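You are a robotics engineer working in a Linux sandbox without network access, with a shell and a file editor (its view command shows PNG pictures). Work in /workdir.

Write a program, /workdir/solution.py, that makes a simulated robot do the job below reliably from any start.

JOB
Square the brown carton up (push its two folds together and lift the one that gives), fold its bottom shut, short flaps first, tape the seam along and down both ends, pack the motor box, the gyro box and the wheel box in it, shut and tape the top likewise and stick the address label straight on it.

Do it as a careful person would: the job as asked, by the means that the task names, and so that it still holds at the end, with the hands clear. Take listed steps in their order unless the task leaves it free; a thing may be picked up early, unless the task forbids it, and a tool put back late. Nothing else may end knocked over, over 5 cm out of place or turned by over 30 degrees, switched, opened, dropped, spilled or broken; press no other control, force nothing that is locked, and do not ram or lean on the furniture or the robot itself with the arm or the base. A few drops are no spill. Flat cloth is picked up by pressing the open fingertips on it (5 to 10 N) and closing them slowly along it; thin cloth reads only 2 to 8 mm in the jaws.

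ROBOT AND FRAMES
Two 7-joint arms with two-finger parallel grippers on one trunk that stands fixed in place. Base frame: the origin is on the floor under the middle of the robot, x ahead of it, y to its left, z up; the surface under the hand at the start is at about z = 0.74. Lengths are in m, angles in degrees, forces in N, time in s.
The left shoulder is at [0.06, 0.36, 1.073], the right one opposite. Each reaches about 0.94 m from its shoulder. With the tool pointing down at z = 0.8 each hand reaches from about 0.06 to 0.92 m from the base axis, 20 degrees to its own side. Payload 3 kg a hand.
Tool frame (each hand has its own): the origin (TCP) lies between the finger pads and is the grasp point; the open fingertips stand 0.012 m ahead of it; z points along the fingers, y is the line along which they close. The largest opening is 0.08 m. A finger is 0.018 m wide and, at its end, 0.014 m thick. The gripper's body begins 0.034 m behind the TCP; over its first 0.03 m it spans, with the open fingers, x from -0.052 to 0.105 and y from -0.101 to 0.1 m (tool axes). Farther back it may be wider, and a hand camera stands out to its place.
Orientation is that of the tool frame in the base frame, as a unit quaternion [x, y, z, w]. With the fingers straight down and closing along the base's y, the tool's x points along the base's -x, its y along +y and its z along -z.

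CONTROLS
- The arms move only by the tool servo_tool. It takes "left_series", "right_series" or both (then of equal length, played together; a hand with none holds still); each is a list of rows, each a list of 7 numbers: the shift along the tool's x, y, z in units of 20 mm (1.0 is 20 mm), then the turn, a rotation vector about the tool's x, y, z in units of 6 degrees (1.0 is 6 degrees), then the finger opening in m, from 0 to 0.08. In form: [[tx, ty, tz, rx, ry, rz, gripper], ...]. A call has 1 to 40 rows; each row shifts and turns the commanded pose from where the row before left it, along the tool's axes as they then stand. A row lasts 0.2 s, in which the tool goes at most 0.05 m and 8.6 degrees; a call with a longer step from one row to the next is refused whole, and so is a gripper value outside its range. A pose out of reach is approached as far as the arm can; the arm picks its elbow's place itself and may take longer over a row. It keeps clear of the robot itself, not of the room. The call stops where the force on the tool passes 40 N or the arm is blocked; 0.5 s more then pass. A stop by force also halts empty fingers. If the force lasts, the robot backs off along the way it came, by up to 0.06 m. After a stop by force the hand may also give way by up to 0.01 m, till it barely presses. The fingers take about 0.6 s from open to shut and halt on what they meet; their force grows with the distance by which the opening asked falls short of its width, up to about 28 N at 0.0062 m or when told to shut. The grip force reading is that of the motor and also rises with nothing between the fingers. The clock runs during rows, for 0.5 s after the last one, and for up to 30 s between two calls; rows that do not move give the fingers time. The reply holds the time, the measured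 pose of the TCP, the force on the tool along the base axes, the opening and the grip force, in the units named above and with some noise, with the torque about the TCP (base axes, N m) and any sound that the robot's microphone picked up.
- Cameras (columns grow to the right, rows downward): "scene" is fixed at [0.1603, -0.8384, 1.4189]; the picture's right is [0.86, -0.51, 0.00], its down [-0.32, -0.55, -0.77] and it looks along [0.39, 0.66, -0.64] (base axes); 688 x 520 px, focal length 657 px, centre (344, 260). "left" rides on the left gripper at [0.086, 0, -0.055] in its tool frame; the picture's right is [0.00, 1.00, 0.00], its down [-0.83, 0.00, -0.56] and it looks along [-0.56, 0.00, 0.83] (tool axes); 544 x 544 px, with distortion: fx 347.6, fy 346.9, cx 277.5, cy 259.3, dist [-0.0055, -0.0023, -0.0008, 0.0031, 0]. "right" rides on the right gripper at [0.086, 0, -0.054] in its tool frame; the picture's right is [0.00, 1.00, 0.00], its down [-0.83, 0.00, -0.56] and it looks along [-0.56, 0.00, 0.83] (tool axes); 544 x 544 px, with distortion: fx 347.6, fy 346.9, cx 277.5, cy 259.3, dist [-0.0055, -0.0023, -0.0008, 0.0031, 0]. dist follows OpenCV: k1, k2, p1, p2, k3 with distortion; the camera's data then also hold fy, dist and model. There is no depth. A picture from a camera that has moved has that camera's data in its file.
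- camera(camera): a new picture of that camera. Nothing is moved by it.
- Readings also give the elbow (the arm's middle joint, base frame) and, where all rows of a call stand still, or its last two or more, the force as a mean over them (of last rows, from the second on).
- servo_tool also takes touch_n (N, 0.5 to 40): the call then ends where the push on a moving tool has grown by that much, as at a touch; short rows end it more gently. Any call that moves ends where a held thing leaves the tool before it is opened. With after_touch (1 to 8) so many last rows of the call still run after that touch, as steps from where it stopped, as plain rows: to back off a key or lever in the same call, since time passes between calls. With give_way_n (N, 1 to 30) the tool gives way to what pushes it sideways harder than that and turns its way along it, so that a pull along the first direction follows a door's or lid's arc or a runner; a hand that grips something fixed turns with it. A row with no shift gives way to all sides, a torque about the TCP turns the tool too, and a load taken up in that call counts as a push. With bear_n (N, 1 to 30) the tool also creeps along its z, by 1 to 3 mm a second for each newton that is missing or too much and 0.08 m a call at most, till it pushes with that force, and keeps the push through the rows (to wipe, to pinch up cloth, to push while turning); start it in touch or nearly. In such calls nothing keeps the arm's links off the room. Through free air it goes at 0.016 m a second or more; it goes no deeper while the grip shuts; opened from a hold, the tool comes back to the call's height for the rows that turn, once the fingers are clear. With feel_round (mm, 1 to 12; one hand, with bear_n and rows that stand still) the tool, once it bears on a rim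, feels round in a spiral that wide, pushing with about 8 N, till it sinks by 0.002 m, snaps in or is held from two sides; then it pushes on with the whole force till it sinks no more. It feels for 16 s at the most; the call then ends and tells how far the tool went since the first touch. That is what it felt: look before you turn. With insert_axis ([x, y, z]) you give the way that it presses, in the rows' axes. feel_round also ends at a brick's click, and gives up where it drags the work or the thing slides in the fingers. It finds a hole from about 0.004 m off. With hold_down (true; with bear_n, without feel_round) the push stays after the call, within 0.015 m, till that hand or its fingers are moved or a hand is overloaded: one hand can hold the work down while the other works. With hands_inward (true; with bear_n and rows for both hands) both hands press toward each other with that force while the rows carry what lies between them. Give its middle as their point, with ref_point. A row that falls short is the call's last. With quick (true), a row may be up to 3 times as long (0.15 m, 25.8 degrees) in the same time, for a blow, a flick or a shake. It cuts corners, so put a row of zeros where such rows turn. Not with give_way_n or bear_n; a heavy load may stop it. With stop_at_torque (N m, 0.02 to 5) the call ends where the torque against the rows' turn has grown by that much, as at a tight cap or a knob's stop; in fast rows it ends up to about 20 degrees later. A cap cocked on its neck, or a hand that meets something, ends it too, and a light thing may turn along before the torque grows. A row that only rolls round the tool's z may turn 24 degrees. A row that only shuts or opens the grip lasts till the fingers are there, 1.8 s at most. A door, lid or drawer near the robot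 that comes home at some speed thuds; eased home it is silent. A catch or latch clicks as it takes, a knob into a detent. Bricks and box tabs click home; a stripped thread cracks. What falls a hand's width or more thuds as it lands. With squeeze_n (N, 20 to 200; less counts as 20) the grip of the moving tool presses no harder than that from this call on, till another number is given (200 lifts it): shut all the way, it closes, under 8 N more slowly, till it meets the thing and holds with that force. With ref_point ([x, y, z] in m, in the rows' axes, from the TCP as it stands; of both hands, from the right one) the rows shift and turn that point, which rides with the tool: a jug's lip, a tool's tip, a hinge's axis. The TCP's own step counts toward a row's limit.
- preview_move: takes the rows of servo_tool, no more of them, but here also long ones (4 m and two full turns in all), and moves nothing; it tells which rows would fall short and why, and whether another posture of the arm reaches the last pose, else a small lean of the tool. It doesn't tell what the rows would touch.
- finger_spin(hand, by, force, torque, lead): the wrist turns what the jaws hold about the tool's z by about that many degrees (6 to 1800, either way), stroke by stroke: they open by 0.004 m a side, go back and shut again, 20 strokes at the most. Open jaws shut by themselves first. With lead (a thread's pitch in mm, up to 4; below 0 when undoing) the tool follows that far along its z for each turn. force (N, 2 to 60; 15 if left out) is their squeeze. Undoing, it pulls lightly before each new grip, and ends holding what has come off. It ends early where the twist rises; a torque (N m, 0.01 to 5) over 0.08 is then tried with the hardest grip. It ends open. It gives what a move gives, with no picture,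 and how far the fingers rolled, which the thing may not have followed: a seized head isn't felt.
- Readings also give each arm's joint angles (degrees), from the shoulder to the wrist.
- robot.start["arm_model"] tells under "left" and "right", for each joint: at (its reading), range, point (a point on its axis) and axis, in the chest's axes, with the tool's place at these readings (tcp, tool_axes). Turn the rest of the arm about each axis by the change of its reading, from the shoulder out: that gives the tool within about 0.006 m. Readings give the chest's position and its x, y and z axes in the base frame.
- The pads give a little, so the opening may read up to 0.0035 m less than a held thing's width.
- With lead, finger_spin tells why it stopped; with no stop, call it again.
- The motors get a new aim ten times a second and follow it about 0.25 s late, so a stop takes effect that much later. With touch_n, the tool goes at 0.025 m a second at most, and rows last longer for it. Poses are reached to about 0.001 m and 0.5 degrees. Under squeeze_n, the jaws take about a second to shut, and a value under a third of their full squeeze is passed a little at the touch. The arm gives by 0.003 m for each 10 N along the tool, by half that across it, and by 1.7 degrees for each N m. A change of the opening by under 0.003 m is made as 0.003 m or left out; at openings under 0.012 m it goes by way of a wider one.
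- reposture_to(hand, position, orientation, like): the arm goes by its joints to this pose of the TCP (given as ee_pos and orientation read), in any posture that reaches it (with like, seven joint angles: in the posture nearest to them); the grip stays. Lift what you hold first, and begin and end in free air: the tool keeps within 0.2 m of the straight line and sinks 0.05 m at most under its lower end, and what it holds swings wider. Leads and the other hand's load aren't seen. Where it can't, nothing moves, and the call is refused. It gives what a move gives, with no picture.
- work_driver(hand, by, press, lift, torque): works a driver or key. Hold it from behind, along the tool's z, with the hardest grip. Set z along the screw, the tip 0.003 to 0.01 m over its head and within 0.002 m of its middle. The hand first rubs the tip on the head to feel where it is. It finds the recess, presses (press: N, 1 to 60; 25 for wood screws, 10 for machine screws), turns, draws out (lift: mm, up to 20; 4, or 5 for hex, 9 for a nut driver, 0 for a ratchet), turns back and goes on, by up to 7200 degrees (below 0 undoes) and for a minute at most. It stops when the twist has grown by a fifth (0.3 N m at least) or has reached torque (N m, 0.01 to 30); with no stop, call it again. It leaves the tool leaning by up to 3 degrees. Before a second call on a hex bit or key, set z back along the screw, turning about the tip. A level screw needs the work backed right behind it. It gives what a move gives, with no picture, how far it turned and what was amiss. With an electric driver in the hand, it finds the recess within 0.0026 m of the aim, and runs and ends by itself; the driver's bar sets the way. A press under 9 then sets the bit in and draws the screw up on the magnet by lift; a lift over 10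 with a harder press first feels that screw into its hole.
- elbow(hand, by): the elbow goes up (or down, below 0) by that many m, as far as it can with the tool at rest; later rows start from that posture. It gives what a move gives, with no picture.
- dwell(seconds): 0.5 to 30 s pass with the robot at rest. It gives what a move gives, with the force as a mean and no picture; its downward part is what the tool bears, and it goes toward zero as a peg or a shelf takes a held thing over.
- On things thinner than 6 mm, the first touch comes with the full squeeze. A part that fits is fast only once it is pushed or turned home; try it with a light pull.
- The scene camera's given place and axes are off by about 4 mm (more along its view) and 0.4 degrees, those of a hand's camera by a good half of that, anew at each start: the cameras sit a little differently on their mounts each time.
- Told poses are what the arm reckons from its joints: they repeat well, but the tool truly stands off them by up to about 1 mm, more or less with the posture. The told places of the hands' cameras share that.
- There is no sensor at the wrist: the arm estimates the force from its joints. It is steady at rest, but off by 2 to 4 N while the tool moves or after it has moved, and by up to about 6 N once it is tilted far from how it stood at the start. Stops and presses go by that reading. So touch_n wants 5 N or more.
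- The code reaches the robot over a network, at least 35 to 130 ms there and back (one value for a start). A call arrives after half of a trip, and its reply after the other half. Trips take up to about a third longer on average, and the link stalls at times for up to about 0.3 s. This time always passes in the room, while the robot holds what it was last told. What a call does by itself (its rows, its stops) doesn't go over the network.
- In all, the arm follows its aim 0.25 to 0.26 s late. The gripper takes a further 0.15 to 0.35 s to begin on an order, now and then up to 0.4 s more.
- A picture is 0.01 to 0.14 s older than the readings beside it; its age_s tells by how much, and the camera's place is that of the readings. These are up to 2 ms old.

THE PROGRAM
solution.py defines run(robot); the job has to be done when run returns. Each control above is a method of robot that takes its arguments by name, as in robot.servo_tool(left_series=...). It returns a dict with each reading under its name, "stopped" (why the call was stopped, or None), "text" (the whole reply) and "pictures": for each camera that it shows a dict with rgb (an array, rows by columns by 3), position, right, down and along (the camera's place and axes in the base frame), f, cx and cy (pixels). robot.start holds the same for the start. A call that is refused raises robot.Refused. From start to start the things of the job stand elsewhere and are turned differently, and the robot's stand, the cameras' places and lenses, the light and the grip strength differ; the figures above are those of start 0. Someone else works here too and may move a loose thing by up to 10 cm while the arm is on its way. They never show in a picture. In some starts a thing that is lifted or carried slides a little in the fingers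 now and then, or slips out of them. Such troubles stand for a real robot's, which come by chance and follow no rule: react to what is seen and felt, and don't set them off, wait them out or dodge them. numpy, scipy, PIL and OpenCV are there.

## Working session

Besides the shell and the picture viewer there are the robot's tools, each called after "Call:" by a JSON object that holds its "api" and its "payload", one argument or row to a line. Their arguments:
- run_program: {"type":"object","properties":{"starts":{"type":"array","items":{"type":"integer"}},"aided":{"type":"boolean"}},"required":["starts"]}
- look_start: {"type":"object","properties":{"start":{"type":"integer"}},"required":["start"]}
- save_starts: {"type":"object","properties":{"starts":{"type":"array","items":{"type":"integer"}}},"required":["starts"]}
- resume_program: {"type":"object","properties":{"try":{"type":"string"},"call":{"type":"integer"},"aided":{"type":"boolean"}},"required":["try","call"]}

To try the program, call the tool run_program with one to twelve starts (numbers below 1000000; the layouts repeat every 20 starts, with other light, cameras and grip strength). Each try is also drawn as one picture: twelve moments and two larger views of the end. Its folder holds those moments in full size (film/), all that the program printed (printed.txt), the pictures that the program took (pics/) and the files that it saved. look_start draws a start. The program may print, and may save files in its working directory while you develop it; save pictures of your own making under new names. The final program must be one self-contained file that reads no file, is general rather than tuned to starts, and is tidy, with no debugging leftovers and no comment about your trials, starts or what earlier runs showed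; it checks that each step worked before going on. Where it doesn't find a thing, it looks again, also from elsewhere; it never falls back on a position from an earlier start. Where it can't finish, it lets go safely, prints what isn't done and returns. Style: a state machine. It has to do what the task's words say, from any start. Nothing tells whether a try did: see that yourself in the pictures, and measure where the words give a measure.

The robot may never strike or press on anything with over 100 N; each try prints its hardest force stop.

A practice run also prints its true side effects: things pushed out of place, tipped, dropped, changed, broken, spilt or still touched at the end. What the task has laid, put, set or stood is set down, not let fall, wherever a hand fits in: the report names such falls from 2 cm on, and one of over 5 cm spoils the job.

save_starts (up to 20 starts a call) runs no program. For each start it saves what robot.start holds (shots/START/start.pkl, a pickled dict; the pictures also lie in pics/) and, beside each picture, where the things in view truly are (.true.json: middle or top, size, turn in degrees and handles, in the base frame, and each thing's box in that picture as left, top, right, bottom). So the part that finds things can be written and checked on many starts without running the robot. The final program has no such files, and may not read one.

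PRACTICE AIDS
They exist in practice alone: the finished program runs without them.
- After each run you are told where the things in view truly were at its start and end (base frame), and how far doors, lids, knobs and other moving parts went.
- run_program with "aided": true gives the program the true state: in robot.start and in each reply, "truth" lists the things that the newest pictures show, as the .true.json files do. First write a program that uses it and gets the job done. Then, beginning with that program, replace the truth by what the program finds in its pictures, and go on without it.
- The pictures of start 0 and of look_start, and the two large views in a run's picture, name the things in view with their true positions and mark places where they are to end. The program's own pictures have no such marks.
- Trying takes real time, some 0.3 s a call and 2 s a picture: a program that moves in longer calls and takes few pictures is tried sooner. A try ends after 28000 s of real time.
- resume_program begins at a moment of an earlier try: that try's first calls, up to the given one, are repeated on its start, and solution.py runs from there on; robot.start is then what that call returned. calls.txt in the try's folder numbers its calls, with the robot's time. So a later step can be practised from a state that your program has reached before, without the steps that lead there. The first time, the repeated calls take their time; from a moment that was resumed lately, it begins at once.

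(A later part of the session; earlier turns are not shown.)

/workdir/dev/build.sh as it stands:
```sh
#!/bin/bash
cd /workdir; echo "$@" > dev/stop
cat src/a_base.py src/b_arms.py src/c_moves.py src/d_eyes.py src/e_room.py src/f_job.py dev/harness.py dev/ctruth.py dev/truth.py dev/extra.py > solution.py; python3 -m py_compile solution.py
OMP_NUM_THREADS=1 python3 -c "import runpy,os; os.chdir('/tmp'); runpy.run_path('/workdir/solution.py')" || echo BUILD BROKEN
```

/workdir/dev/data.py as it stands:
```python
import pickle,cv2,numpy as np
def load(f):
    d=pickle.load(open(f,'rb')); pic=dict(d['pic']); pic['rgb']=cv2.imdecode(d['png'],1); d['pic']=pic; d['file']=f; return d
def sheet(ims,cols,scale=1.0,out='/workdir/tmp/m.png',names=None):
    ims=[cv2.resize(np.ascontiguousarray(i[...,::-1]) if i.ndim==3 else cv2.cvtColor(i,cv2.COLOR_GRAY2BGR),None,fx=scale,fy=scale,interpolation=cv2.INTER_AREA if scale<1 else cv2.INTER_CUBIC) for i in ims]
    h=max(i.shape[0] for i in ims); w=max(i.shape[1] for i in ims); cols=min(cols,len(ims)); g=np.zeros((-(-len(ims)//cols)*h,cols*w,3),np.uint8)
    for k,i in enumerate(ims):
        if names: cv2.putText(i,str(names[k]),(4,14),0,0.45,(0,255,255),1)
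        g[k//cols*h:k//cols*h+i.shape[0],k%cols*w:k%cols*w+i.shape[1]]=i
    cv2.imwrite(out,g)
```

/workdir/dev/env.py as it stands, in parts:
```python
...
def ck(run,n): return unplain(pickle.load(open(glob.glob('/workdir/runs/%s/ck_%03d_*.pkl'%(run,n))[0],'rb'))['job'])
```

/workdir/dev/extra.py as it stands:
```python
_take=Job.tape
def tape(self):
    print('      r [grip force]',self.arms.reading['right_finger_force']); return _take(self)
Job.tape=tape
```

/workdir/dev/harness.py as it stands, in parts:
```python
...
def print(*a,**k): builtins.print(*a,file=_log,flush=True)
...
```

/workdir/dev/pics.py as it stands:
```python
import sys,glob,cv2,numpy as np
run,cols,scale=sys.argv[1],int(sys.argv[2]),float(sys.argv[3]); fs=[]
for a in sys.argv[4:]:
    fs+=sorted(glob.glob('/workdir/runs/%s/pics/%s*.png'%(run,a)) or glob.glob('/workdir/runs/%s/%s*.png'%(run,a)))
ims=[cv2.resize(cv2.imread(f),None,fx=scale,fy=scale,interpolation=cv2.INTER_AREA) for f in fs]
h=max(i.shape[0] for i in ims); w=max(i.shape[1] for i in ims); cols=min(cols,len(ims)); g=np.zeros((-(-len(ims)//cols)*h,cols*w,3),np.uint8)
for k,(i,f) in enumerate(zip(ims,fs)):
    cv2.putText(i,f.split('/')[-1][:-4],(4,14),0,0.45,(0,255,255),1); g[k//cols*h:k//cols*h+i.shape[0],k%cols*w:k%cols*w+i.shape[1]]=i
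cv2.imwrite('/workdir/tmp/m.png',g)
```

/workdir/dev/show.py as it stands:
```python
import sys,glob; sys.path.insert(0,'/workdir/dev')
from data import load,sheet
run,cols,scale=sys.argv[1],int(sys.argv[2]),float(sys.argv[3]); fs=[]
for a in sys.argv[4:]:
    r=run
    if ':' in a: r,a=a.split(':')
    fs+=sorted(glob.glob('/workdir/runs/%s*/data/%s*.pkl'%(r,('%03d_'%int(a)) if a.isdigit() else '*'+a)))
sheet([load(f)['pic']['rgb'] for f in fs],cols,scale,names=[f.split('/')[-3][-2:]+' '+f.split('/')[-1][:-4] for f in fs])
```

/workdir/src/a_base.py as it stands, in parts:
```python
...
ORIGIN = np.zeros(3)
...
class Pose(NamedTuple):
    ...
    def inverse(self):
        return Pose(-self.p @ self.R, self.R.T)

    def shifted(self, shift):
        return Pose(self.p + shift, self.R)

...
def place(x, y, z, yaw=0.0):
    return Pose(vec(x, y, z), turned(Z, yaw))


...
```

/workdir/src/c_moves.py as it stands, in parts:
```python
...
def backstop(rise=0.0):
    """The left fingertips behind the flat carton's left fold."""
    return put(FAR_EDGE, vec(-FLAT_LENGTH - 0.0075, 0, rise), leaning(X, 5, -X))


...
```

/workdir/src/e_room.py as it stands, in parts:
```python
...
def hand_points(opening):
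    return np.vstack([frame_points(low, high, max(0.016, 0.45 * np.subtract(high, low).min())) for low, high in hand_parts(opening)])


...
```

```bash
cd /workdir; for r in 105 100; do for d in runs/${r}_start*; do echo -n "$(basename $d) "; grep -m1 "tube at" $d/log.txt | cut -c1-100; done; done; sed -n '/== square_up/,/== survey/p' runs/105_start95/log.txt | cut -c1-260 | head -20; cat dev/extra_square.py
```

```text
105_start100    79 tube at 0.437 -0.249 -80 shear 8.4 err   0.5  -1.4  -0.2 (9.3) q0.95
105_start101    78 tube at 0.464 -0.249 -36 shear 13.5 err   2.6  -2.3   0.1 (14.1) q0.93
105_start71    103 tube at 0.441 -0.129 -66 shear 5.4 err  -4.0   1.4   0.1 (5.6) q0.95
105_start72    101 tube at 0.477 -0.171 -109 shear 3.5 err  -0.4  -0.2   0.1 (3.6) q0.96
105_start83    89 tube at 0.458 -0.234 -39 shear 7.7 err  -2.0   2.4  -0.3 (8.8) q0.95
105_start89    80 tube at 0.443 -0.076 -109 shear 6.3 err  -0.3  -1.9  -0.6 (7.0) q0.96
105_start90    79 tube at 0.453 -0.130 -61 shear 7.5 err   0.5   0.3  -0.0 (8.3) q0.95
105_start93    79 tube at 0.476 -0.194 -98 shear 5.2 err   0.1   0.8  -0.8 (5.6) q0.95
105_start94    102 tube at 0.445 -0.089 -37 shear 9.0 err  -0.5   1.4   0.1 (9.9) q0.94
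105_start95    81 tube at 0.448 -0.145 -41 shear 14.4 err   1.0  -0.4   0.3 (14.1) q0.93
100_start63    81 tube at 0.472 -0.237 -40 shear 9.8 err   0.2   1.6  -0.7 (10.6) q0.94
100_start64 100_start65    68 tube at 0.468 -0.136 -105 shear 5.8 err  -0.4  -2.0  -0.7 (6.6) q0.94
100_start66    67 tube at 0.486 -0.136 -99 shear 6.9 err   0.3  -0.9  -0.6 (7.1) q0.95
100_start67    67 tube at 0.512 -0.153 -35 shear 6.6 err  -0.5   1.3  -0.4 (6.9) q0.94
100_start68    68 tube at 0.507 -0.227 -108 shear 1.5 err  -4.0   1.1   0.1 (3.1) q0.96
100_start69    92 tube at 0.445 -0.068 -109 shear 3.7 err  -2.4   0.4  -0.7 (4.4) q0.96
100_start70    101 tube at 0.448 -0.122 -60 shear 4.1 err  -0.5  -1.1  -0.3 (4.8) q0.95
100_start80    90 tube at 0.438 -0.242 -78 shear 5.3 err  -1.1  -1.1   0.1 (5.5) q0.95
100_start81    75 tube at 0.454 -0.233 -39 shear 6.4 err   0.6   1.6  -0.1 (7.0) q0.96
== square_up call 55 t=90
   60 carton at 0.453 -0.150 -41 err  -2.3  -1.9  -0.1 q0.79
== place_tube call 76 t=145
   81 tube at 0.448 -0.145 -41 shear 14.4 err   1.0  -0.4   0.3 (14.1) q0.93
place_tube: the carton is not square
  84 t=152  l[0.411 -0.007 1.027] F[-0 1 -1] g80.0 j4=139| r[0.449 -0.249 1.027] F[-0 -1 1] g80.0 j4=147|  lw=75.9 | C [0.435, -0.133, 0.742] yaw -41.0 tilt 0
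      l [ 31  -9  13 139  19  38 -50] elbow [0.08 0.33 1.4 ]
      r [ -29  -27   38  147   37   62 -114] elbow [ 0.01 -0.27  1.38]
== survey call 85 t=154
_work=Job.work
def work(self,frame,beats,**o):
    if self.robot.state!='square_up': return _work(self,frame,beats,**o)
    A=self.arms; n=3 if len(beats)>8 and len(beats[0])==2 else 99
    for i in range(0,len(beats),n):
        try: r=_work(self,frame,beats[i:i+n],**o)
        finally:
            self.robot.keep=False; T={t['name'].replace('brown carton','C').strip():t for t in self.robot.camera(camera='left').get('truth',[]) if 'centre' in t}; self.robot.keep=True
            print('  ',self.robot.n,*['%s %s give %s F %s'%(h[0],np.round(1e3*frame.inverse()(A.pose(h).p))[::2],np.round(1e3*(A.pose(h).p-A.aim[h].p)@frame.R,1),np.round(vec(*A.reading[h+'_ft_force'])@frame.R)) for h in HANDS],'lw',T.get('C left wall',{}).get('now'),np.round(1e3*frame.inverse()(T['C']['centre'])) if 'C' in T else '',T['C']['tilt'] if 'C' in T else '')
    return r
Job.work=work
```

View /workdir/runs/105_start95/film.png

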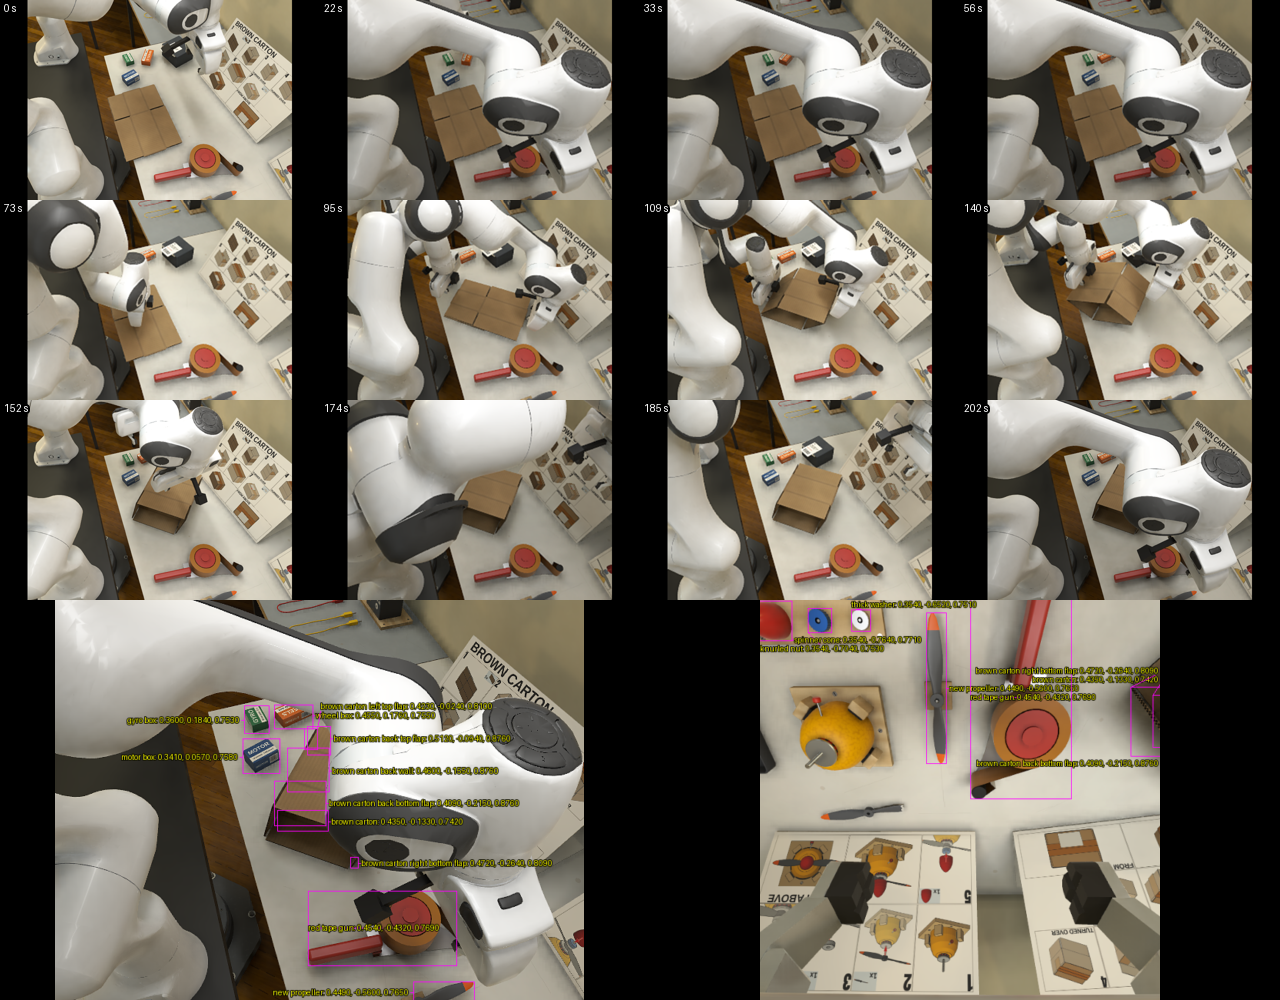

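```bash
cd /workdir; sed -i 's/n=3 if len(beats)>8 and len(beats\[0\])==2 else 99/n=3 if len(beats)>8 and len(beats[0])==1 else 99/' dev/extra_square.py; cp dev/extra_square.py dev/extra.py; dev/build.sh stand_up survey trouble
```

```text
(no output)
```

Call:
{"api": "resume_program", "payload": {
  "try": "105_start95",
  "call": 55,
  "aided": true
}}

```text
start 95: the program ran to its end; ended at 159 s after 56 calls; force stops 0; side effects: none; picture: runs/106_start95/film.png
truly, at the start (base frame, m): motor box middle [0.341, 0.057, 0.758], turned 18.0 degrees; brown carton inside top [0.289, -0.104, 0.811], turned -88.0 degrees; gyro box middle [0.36, 0.184, 0.753], turned 96.0 degrees; wheel box middle [0.457, 0.165, 0.755], turned -121.0 degrees; address label middle [0.566, 0.121, 0.815], turned -72.0 degrees; label feeder middle [0.602, 0.133, 0.777], turned -72.0 degrees; brown carton back top flap middle [0.412, -0.234, 0.75], turned to 0.0 degrees (shut 90.0, open 0.0); brown carton right top flap middle [0.409, -0.262, 0.744], turned to -0.0 degrees (shut 90.0, open 0.0); brown carton front top flap middle [0.407, -0.1, 0.742], turned to 0.0 degrees (shut 90.0, open 0.0); carton leaflet middle [0.786, -0.199, 0.873], turned -81.0 degrees; brown carton back wall middle [0.333, -0.237, 0.75], turned to 178.0 degrees (shut 90.0, open 0.0); brown carton left top flap middle [0.402, -0.072, 0.748], turned to 0.0 degrees (shut 90.0, open 0.0); red tape gun middle [0.454, -0.432, 0.769], turned -7.0 degrees; brown carton right wall middle [0.334, -0.265, 0.744], turned to 2.0 degrees (shut 90.0, open 0.0); brown carton left wall middle [0.327, -0.075, 0.748], turned to 2.0 degrees (shut 90.0, open 0.0); brown carton back bottom flap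 middle [0.254, -0.24, 0.75], turned to 0.0 degrees (shut 90.0, open 0.0)
truly, at the end (base frame, m): brown carton middle [0.433, -0.133, 0.742], turned -42.0 degrees; motor box middle [0.341, 0.057, 0.758], turned 18.0 degrees; gyro box middle [0.36, 0.184, 0.753], turned 96.0 degrees; wheel box middle [0.455, 0.176, 0.755], turned -165.0 degrees; address label middle [0.566, 0.121, 0.815], turned -72.0 degrees; brown carton back bottom flap middle [0.405, -0.214, 0.876], turned to 0.0 degrees (shut 90.0, open 0.0); brown carton back wall middle [0.458, -0.155, 0.876], turned to 104.0 degrees (shut 90.0, open 0.0); brown carton back top flap middle [0.51, -0.096, 0.876], turned to 0.0 degrees (shut 90.0, open 0.0); brown carton left top flap middle [0.423, -0.024, 0.81], turned to -0.0 degrees (shut 90.0, open 0.0); brown carton right bottom flap middle [0.468, -0.265, 0.809], turned to -0.0 degrees (shut 90.0, open 0.0); brown carton right wall middle [0.518, -0.208, 0.809], turned to 76.0 degrees (shut 90.0, open 0.0); brown carton left wall middle [0.373, -0.08, 0.81], turned to 76.0 degrees (shut 90.0, open 0.0); brown carton right top flap middle [0.568, -0.152, 0.809], turned to -0.0 degrees (shut 90.0, open 0.0); brown carton left bottom flap middle [0.323, -0.136, 0.81], turned to -0.0 degrees (shut 90.0, open 0.0); brown carton front bottom flap middle [0.381, -0.192, 0.742], turned to 0.1 degrees (shut 90.0, open 0.0); brown carton front top flap middle [0.486, -0.074, 0.742], turned to 0.1 degrees (shut 90.0, open 0.0)
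truly, parts that move: brown carton back top flap turns from 90 (shut) to 0 (open) degrees: 0 at the start, 0 to 0 on the way, 0 at the end; brown carton right top flap turns from 90 (shut) to 0 (open) degrees: -0 at the start, -0 to -0 on the way, -0 at the end; brown carton front top flap turns from 90 (shut) to 0 (open) degrees: 0 at the start, 0 to 0.1 on the way, 0.1 at the end; brown carton back wall turns from 90 (shut) to 0 (open) degrees: 178 at the start, 57.9 to 178 on the way, 104 at the end; brown carton left top flap turns from 90 (shut) to 0 (open) degrees: 0 at the start, 0 to 0 on the way, -0 at the end; brown carton right wall turns from 90 (shut) to 0 (open) degrees: 2 at the start, 2 to 122.1 on the way, 76 at the end; brown carton left wall turns from 90 (shut) to 0 (open) degrees: 2 at the start, 2 to 122.1 on the way, 76 at the end; brown carton back bottom flap turns from 90 (shut) to 0 (open) degrees: 0 at the start, 0 to 0 on the way, 0 at the end
```

```bash
cd /workdir; cut -c1-220 runs/106*/log.txt
```

```text
resumed /workdir/runs/105_start95/ck_055_square_up.pkl
   60 carton at 0.453 -0.150 -41 err  -2.4  -1.3  -0.4 q0.79
   62 l [-179.   18.] give [0.7 0.  0. ] F [-0.  2. -0.] r [185.  16.] give [-0.2  0.1  0.1] F [-0. -2.  0.] lw 2.0 [-65.   1.  -6.] 0
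   64 l [-179.   18.] give [ 1.  -0.4  0. ] F [-0.  1.  1.] r [184.  17.] give [-0.6  0.5  0.8] F [-0. -2. -1.] lw 2.0 [-65.   1.   2.] 0
   66 l [-180.   12.] give [0. 0. 0.] F [-1.  2.  1.] r [184.  17.] give [-0.6  0.5  1. ] F [-0. -2. -1.] lw 2.0 [-65.   1.   2.] 0
   68 l [-186.   12.] give [-5.8  0.  -0.5] F [-17.   2.   7.] r [160.  20.] give [ 9.4 -1.1  4. ] F [22. -2.  1.] lw 3.4 [-81.   0.   2.] 0
   74 l [-113.  171.] give [ 1.   0.3 -0.6] F [0. 1. 1.] r [ 53. 145.] give [-0.6  0.   1.7] F [ 0. -2.  3.] lw 103.4  
   76 l [-113.  151.] give [ 0.7 -0.  -0.2] F [-1.  1.  2.] r [ 53. 145.] give [-0.5  0.1  1.7] F [ 0. -2.  3.] lw 103.4 [-22.   1.   2.] 0
   78 l [-113.  151.] give [1.1 0.  0.1] F [-0.  2.  4.] r [ 93. 203.] give [-1.1  0.2 -0.5] F [-1. -1.  0.] lw 102.7 [-22.   1.   2.] 0
   80 l [-126.  149.] give [1.4 0.1 0.3] F [-1.  1.  2.] r [ 93. 203.] give [-1.1  0.2 -0.4] F [-1. -1.  0.] lw 104.2  
   82 l [-140.  146.] give [ 1.4 -0.   0.1] F [1. 2. 3.] r [ 93. 203.] give [-1.2  0.3 -0.4] F [-1. -1.  0.] lw 108.0  
   84 l [-154.  141.] give [ 1.1  0.3 -0.2] F [1. 1. 1.] r [ 93. 203.] give [-1.1  0.2 -0.4] F [-1. -1.  0.] lw 112.0  
   86 l [-166.  135.] give [1.7 0.2 0.3] F [-0.  1.  0.] r [ 93. 203.] give [-1.2  0.3 -0.4] F [-1. -1.  0.] lw 115.0  
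   88 l [-178.  128.] give [1.2 0.1 0.8] F [-2.  2.  3.] r [ 93. 203.] give [-1.2  0.3 -0.4] F [-1. -1.  0.] lw 118.0  
   90 l [-190.  119.] give [ 1.1 -0.1  0.2] F [-1.  2.  2.] r [ 93. 203.] give [-1.2  0.3 -0.4] F [-1. -1.  0.] lw 121.7  
   92 l [-194.  116.] give [0.5 0.2 0.5] F [-1.  3.  3.] r [ 93. 203.] give [-1.2  0.3 -0.4] F [-1. -1.  0.] lw 122.1  
   95 l [-172.  133.] give [0.9 0.1 0.4] F [-0.  0.  2.] r [ 93. 203.] give [-1.2  0.3 -0.4] F [-1. -1.  0.] lw 115.0  
   97 l [-148.  147.] give [ 1.   0.5 -0.2] F [-1.  1. -0.] r [ 93. 203.] give [-1.3  0.3 -0.4] F [-1. -1.  0.] lw 108.9 [-24.  -1.   2.] 0
   99 l [-122.  156.] give [ 0.6  0.7 -0.6] F [-0.  0. -0.] r [ 93. 203.] give [-1.2  0.3 -0.4] F [-1. -1.  0.] lw 76.4  
   101 l [-112.  159.] give [ 1.4 -0.1 -0.3] F [1. 3. 1.] r [ 93. 203.] give [-1.2  0.3 -0.4] F [-1. -1.  0.] lw 76.0  
== place_tube call 103 t=151
   108 tube at 0.446 -0.145 -42 shear 14.1 err   1.1  -0.5   0.3 (14.0) q0.93
place_tube: the carton is not square
  111 t=159  l[0.411 -0.008 1.027] F[1 0 1] g80.0 j4=139| r[0.449 -0.249 1.027] F[-1 -1 -1] g80.0 j4=147|  lw=76 | C [0.433, -0.133, 0.742] yaw -42.0 tilt 0
      l [ 31  -9  13 139  19  38 -50] elbow [0.08 0.33 1.4 ]
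      r [ -29  -27   38  147   37   62 -114] elbow [ 0.01 -0.27  1.38]
end 111 158.6 not done: ['square the carton up', 'fold the bottom shut', 'tape the bottom', 'pack the motor box', 'pack the gyro box', 'pack the wheel box', 'fold the top shut', 'tape the top', 'stick the label on']
```

```bash
cd /workdir; cat > dev/track.py <<'E'
import sys,glob,pickle
last=None
for f in sorted(glob.glob('/workdir/runs/%s/data/*.pkl'%sys.argv[1])):
    t=pickle.load(open(f,'rb'))['T'].get(sys.argv[2])
    if t:
        k=(tuple(t['centre']),t['yaw'],t.get('tilt'))
        if k!=last: 
            if last: print('   until',prev)
            print(f.split('/')[-1],k)
        last=k; prev=f.split('/')[-1]
E
python3 dev/track.py 105_start89 "address label"; python3 dev/show.py 105_start89 3 0.7 451 454 474; sed -n '/== put_gun_back call 425/,/== take_label/p' runs/105_start89/log.txt | cut -c1-200; grep -n "^43[0-4]" runs/105_start89/calls.txt | cut -c1-200
```

```text
004_survey_left.pkl ((0.579, 0.188, 0.815), -115.0, 0)
   until 059_square_up_right.pkl
078_place_tube_left.pkl ((0.589, 0.219, 0.815), -150.0, 1)
== put_gun_back call 425 t=902
   gun in hand [-11.  -0.  -1.] [-12.   0.   1.]
   in hand red [-0.   1.7  1.6] 1.7 q0.82 
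   NOTE 432 ['left hand out of reach, approached as far as the arm can: row 5 (row 5: joint 6, 7 at its end (1 is at the shoulder); short by 0.042 m and 1.0 degrees)']
== check_tape call 436 t=927
   441 carton at 0.493 -0.047 23 flaps 90 90 90 90 (90 90 90 90) err  -0.8   0.4   0.5 sh 88.7 q0.95
   446 taped True
== take_label call 447 t=940
430:430 915.1 s servo_tool
431:431 916.0 s servo_tool
432:432 917.8 s servo_tool
433:433 922.0 s reposture_to
434:434 924.0 s servo_tool
```

View /workdir/tmp/m.png

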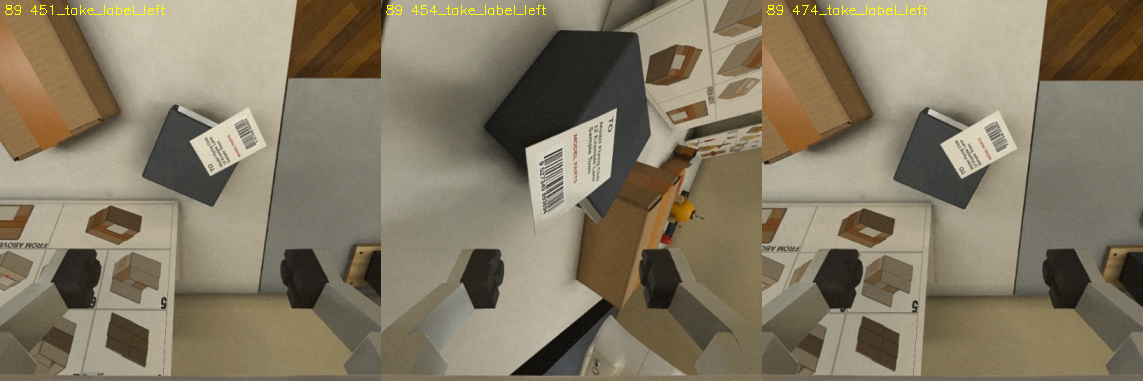

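```bash
cd /workdir; for r in 105_start93 100_start68 100_start81 100_start63 092_start59; do echo $r; python3 dev/track.py $r "red tape gun" | tail -3; done; python3 - <<'E'
import pickle,glob
for f in sorted(glob.glob('/workdir/runs/105_start93/data/*.pkl'))[-12:]:
    t=pickle.load(open(f,'rb'))['T'].get('red tape gun')
    if t: print(f.split('/')[-1],t)
E
ls runs/105_start93/data | tail -20 | tr '\n' ' '; ls runs/100_start68/data | tail -20 | tr '\n' ' '
```

```text
105_start93
269_pack_left.pkl ((0.672, -0.3, 0.789), -101.0, 90)
   until 293_pack_left.pkl
344_hold_shut_right.pkl ((0.672, -0.3, 0.789), -100.0, 90)
100_start68
275_pack_left.pkl ((0.702, -0.385, 0.767), -69.0, 176)
   until 275_pack_left.pkl
352_hold_shut_right.pkl ((0.704, -0.384, 0.767), -73.0, 176)
100_start81
009_survey_left.pkl ((0.541, -0.554, 0.769), 10.0, 0)
100_start63
211_tape_right.pkl ((0.734, -0.17, 1.09), -161.0, 90)
   until 211_tape_right.pkl
272_check_tape_left.pkl ((0.522, -0.396, 0.769), -45.0, 0)
092_start59
355_take_gun_right.pkl {'name': 'red tape gun', 'centre': [0.672, -0.3, 0.789], 'size': [0.307, 0.125, 0.058], 'yaw': -100.0, 'tilt': 90, 'foot_top_z': [0.676, 0.903], 'handles': [[0.689, -0.208, 0.772]]}
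358_take_gun_right.pkl {'name': 'red tape gun', 'centre': [0.672, -0.3, 0.789], 'size': [0.307, 0.125, 0.058], 'yaw': -100.0, 'tilt': 90, 'foot_top_z': [0.676, 0.903], 'handles': [[0.689, -0.208, 0.772]]}
361_take_gun_right.pkl {'name': 'red tape gun', 'centre': [0.672, -0.3, 0.789], 'size': [0.307, 0.125, 0.058], 'yaw': -100.0, 'tilt': 90, 'foot_top_z': [0.676, 0.903], 'handles': [[0.689, -0.208, 0.772]]}
368_take_gun_right.pkl {'name': 'red tape gun', 'centre': [0.672, -0.3, 0.789], 'size': [0.307, 0.125, 0.058], 'yaw': -100.0, 'tilt': 90, 'foot_top_z': [0.676, 0.903], 'handles': [[0.689, -0.208, 0.772]]}
371_take_gun_right.pkl {'name': 'red tape gun', 'centre': [0.672, -0.3, 0.789], 'size': [0.307, 0.125, 0.058], 'yaw': -100.0, 'tilt': 90, 'foot_top_z': [0.676, 0.903], 'handles': [[0.689, -0.208, 0.772]]}
374_take_gun_right.pkl {'name': 'red tape gun', 'centre': [0.672, -0.3, 0.789], 'size': [0.307, 0.125, 0.058], 'yaw': -100.0, 'tilt': 90, 'foot_top_z': [0.676, 0.903], 'handles': [[0.689, -0.208, 0.772]]}
381_take_gun_right.pkl {'name': 'red tape gun', 'centre': [0.672, -0.3, 0.789], 'size': [0.307, 0.125, 0.058], 'yaw': -100.0, 'tilt': 90, 'foot_top_z': [0.676, 0.903], 'handles': [[0.689, -0.208, 0.772]]}
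384_take_gun_right.pkl {'name': 'red tape gun', 'centre': [0.672, -0.3, 0.789], 'size': [0.307, 0.125, 0.058], 'yaw': -100.0, 'tilt': 90, 'foot_top_z': [0.676, 0.903], 'handles': [[0.689, -0.208, 0.772]]}
387_take_gun_right.pkl {'name': 'red tape gun', 'centre': [0.672, -0.3, 0.789], 'size': [0.307, 0.125, 0.058], 'yaw': -100.0, 'tilt': 90, 'foot_top_z': [0.676, 0.903], 'handles': [[0.689, -0.208, 0.772]]}
394_take_gun_right.pkl {'name': 'red tape gun', 'centre': [0.672, -0.3, 0.789], 'size': [0.307, 0.125, 0.058], 'yaw': -100.0, 'tilt': 90, 'foot_top_z': [0.676, 0.903], 'handles': [[0.689, -0.208, 0.772]]}
397_take_gun_right.pkl {'name': 'red tape gun', 'centre': [0.672, -0.3, 0.789], 'size': [0.307, 0.125, 0.058], 'yaw': -100.0, 'tilt': 90, 'foot_top_z': [0.676, 0.903], 'handles': [[0.689, -0.208, 0.772]]}
400_take_gun_right.pkl {'name': 'red tape gun', 'centre': [0.672, -0.3, 0.789], 'size': [0.307, 0.125, 0.058], 'yaw': -100.0, 'tilt': 90, 'foot_top_z': [0.676, 0.903], 'handles': [[0.689, -0.208, 0.772]]}
307_pack_left.pkl 311_fold_short_flaps_left.pkl 313_fold_short_flaps_right.pkl 326_fold_long_flaps_left.pkl 328_fold_long_flaps_right.pkl 342_hold_shut_left.pkl 344_hold_shut_right.pkl 351_hold_shut_right.pkl 355_take_gun_right.pkl 358_take_gun_right.pkl 361_take_gun_right.pkl 368_take_gun_right.pkl 371_take_gun_right.pkl 374_take_gun_right.pkl 381_take_gun_right.pkl 384_take_gun_right.pkl 387_take_gun_right.pkl 394_take_gun_right.pkl 397_take_gun_right.pkl 400_take_gun_right.pkl 314_pack_left.pkl 318_fold_short_flaps_left.pkl 320_fold_short_flaps_right.pkl 334_fold_long_flaps_left.pkl 336_fold_long_flaps_right.pkl 350_hold_shut_left.pkl 352_hold_shut_right.pkl 359_hold_shut_right.pkl 363_take_gun_right.pkl 366_take_gun_right.pkl 369_take_gun_right.pkl 376_take_gun_right.pkl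 379_take_gun_right.pkl 382_take_gun_right.pkl 389_take_gun_right.pkl 392_take_gun_right.pkl 395_take_gun_right.pkl 402_take_gun_right.pkl 405_take_gun_right.pkl 408_take_gun_right.pkl 
```

```bash
cd /workdir; ls runs/100_start81/data | tail -12 | tr '\n' ' '; ls runs/092_start59/data | tail -6 | tr '\n' ' '; ls runs/092_start59/pics | tail -4;  python3 dev/show.py 105_start93 3 0.8 344 355 358 100_start68:352 100_start68:363 100_start68:366; cp tmp/m.png tmp/m1.png; python3 dev/pics.py 105_start93 3 0.7 film/06 film/07 film/08
```

```text
192_check_tape_left.pkl 194_check_tape_right.pkl 197_check_tape_left.pkl 199_check_tape_right.pkl 206_hold_shut_left.pkl 208_hold_shut_right.pkl 215_fold_long_flaps_left.pkl 217_fold_long_flaps_right.pkl 224_fold_short_flaps_left.pkl 226_fold_short_flaps_right.pkl 249_fold_short_flaps_left.pkl 251_fold_short_flaps_right.pkl 220_left.json
220_left.png
221_right.json
221_right.pngls: cannot access 'runs/092_start59/data': No such file or directory
```

View /workdir/tmp/m1.png

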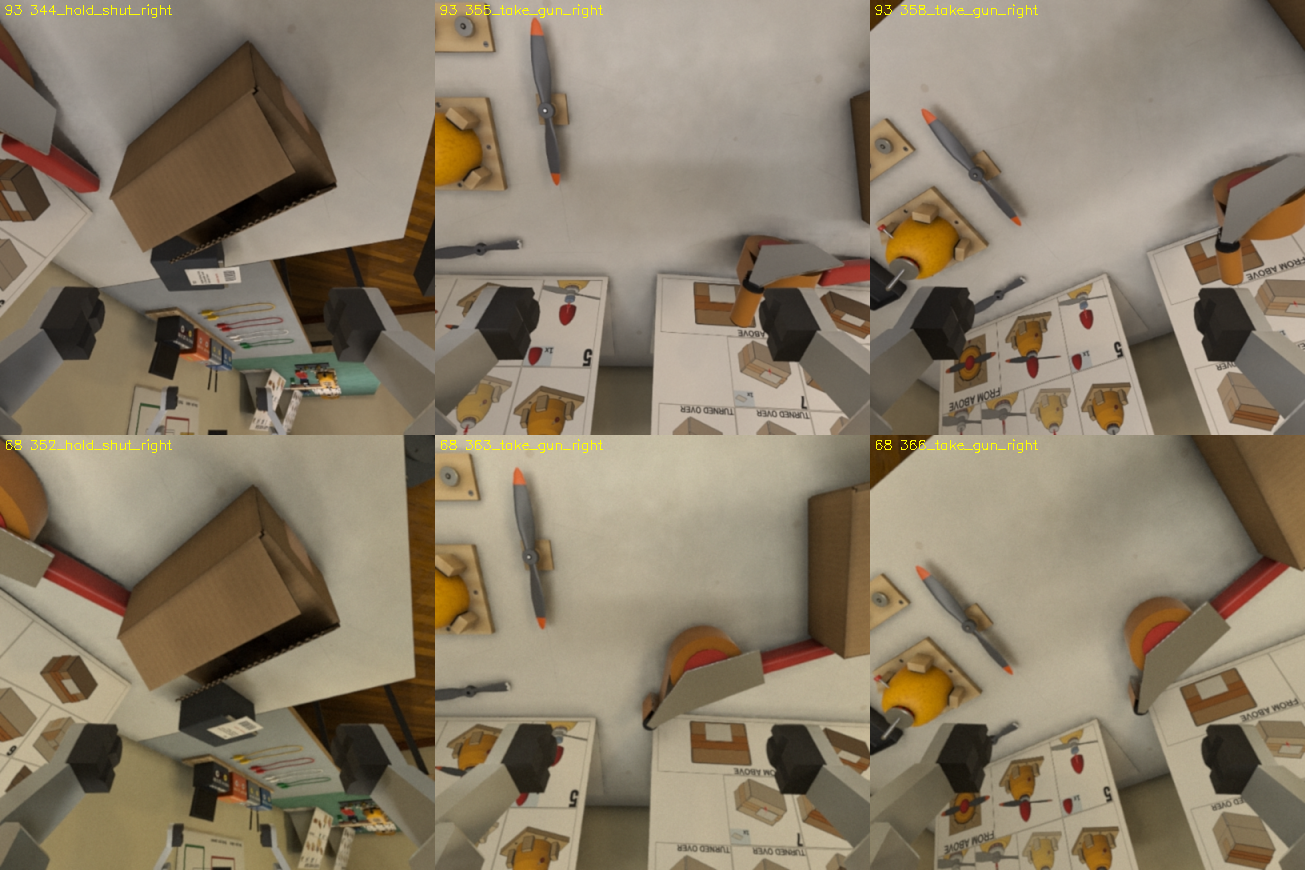

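```bash
cd /workdir; cat tmp/plan.py; cat > tmp/t.py <<'E'
exec(open('/workdir/dev/env.py').read())
j=ck('105_start89',int(glob.glob('/workdir/runs/105_start89/ck_*square_up*')[0].split('ck_')[1][:3]))
flat=j['flat']; lab=place(0.579,0.188,0.815,-25); print(flat.p,flat.yaw)
for by in (ORIGIN,0.014*Z,0.014*Z-0.02*X,-0.025*X+0.04*Z):
    H=flat@backstop().shifted(by); P=lab.inverse()(H(hand_points(0.04))); P=P[(abs(P[:,0])<0.055)&(abs(P[:,1])<0.04)]
    print(by,len(P),P.min(0) if len(P) else '',P.max(0) if len(P) else '')
E
python3 tmp/t.py
```

```text
exec(open('/workdir/dev/env.py').read())
import time
R=pickle.load(open('/workdir/tmp/rooms.pkl','rb'))
def room(s):
    r=R[s]; return Room(r['front'],r['left'],Pose(*r['leaf']),Pose(*r['gun']),Pose(*r['feeder']),{n:Pose(*b) for n,b in r['boxes'].items()}),Pose(*r['flat'])
def handclear(rm,name,way,touch,opening,flat):
    blocks=rm.box_blocks(name)+[Block(flat,(FLAT_LENGTH,FLAT_WIDTH),0.011)]
    w=[way[0],*between(way)]
    return rm.clearance(np.vstack([(p@touch)(hand_points(opening)) for p in w]),also=blocks)[0]
if __name__=='__main__':
  for s in map(int,sys.argv[1:]):
    rm,flat=room(s); t=time.time(); out=''
    for i in range(6):
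        sh=rm.box_in_the_way(flat)
        if not sh: break
        name,way,touch,opening=sh
        out+=' [%s d%.0f t%.0f h%.0f o%.0f l%.0f]'%(name[:2],1e3*apart(*way),wrap(way[1].yaw-way[0].yaw),1e3*handclear(rm,name,way,touch,opening,flat),1e3*opening,math.degrees(math.acos(-touch.R[2,2])))
        rm.boxes[name]=way[1].shifted(rm.boxes[name].p[2]*Z)
    o=''
    for end in('bottom','top'):
        b=rm.bench(end); C=b.way[0]; e=C(-0.34*X)
        o+=' %s %.2f %.2f %2.0f(%2.0f) d%.0f c%.0f'%(end[0],*C.p[:2],C.yaw,handy_yaw(C.p),1e3*np.linalg.norm((e-SHOULDER[RIGHT])[:2]),1e3*rm.clearance(b.points,also=rm.box_blocks())[0])
    g=[]
    for name in list(rm.boxes): g.append('%.0f'%(1e3*rm.grasp(name,C)[1])); del rm.boxes[name]
    print('%2d'%s,o,'| grasp',*g,out,'%.0fs'%(time.time()-t),flush=True)
[ 0.432 -0.1    0.74 ] -108.78508002216138
[0. 0. 0.] 6 [-0.043 -0.037 -0.037] [-0.03  -0.032  0.002]
[0.    0.    0.014] 6 [-0.043 -0.037 -0.023] [-0.03  -0.032  0.016]
[-0.02   0.     0.014] 9 [-0.046 -0.037 -0.023] [-0.03  -0.012  0.018]
[-0.025  0.     0.04 ] 10 [-0.046 -0.036  0.003] [-0.03  -0.007  0.044]
```

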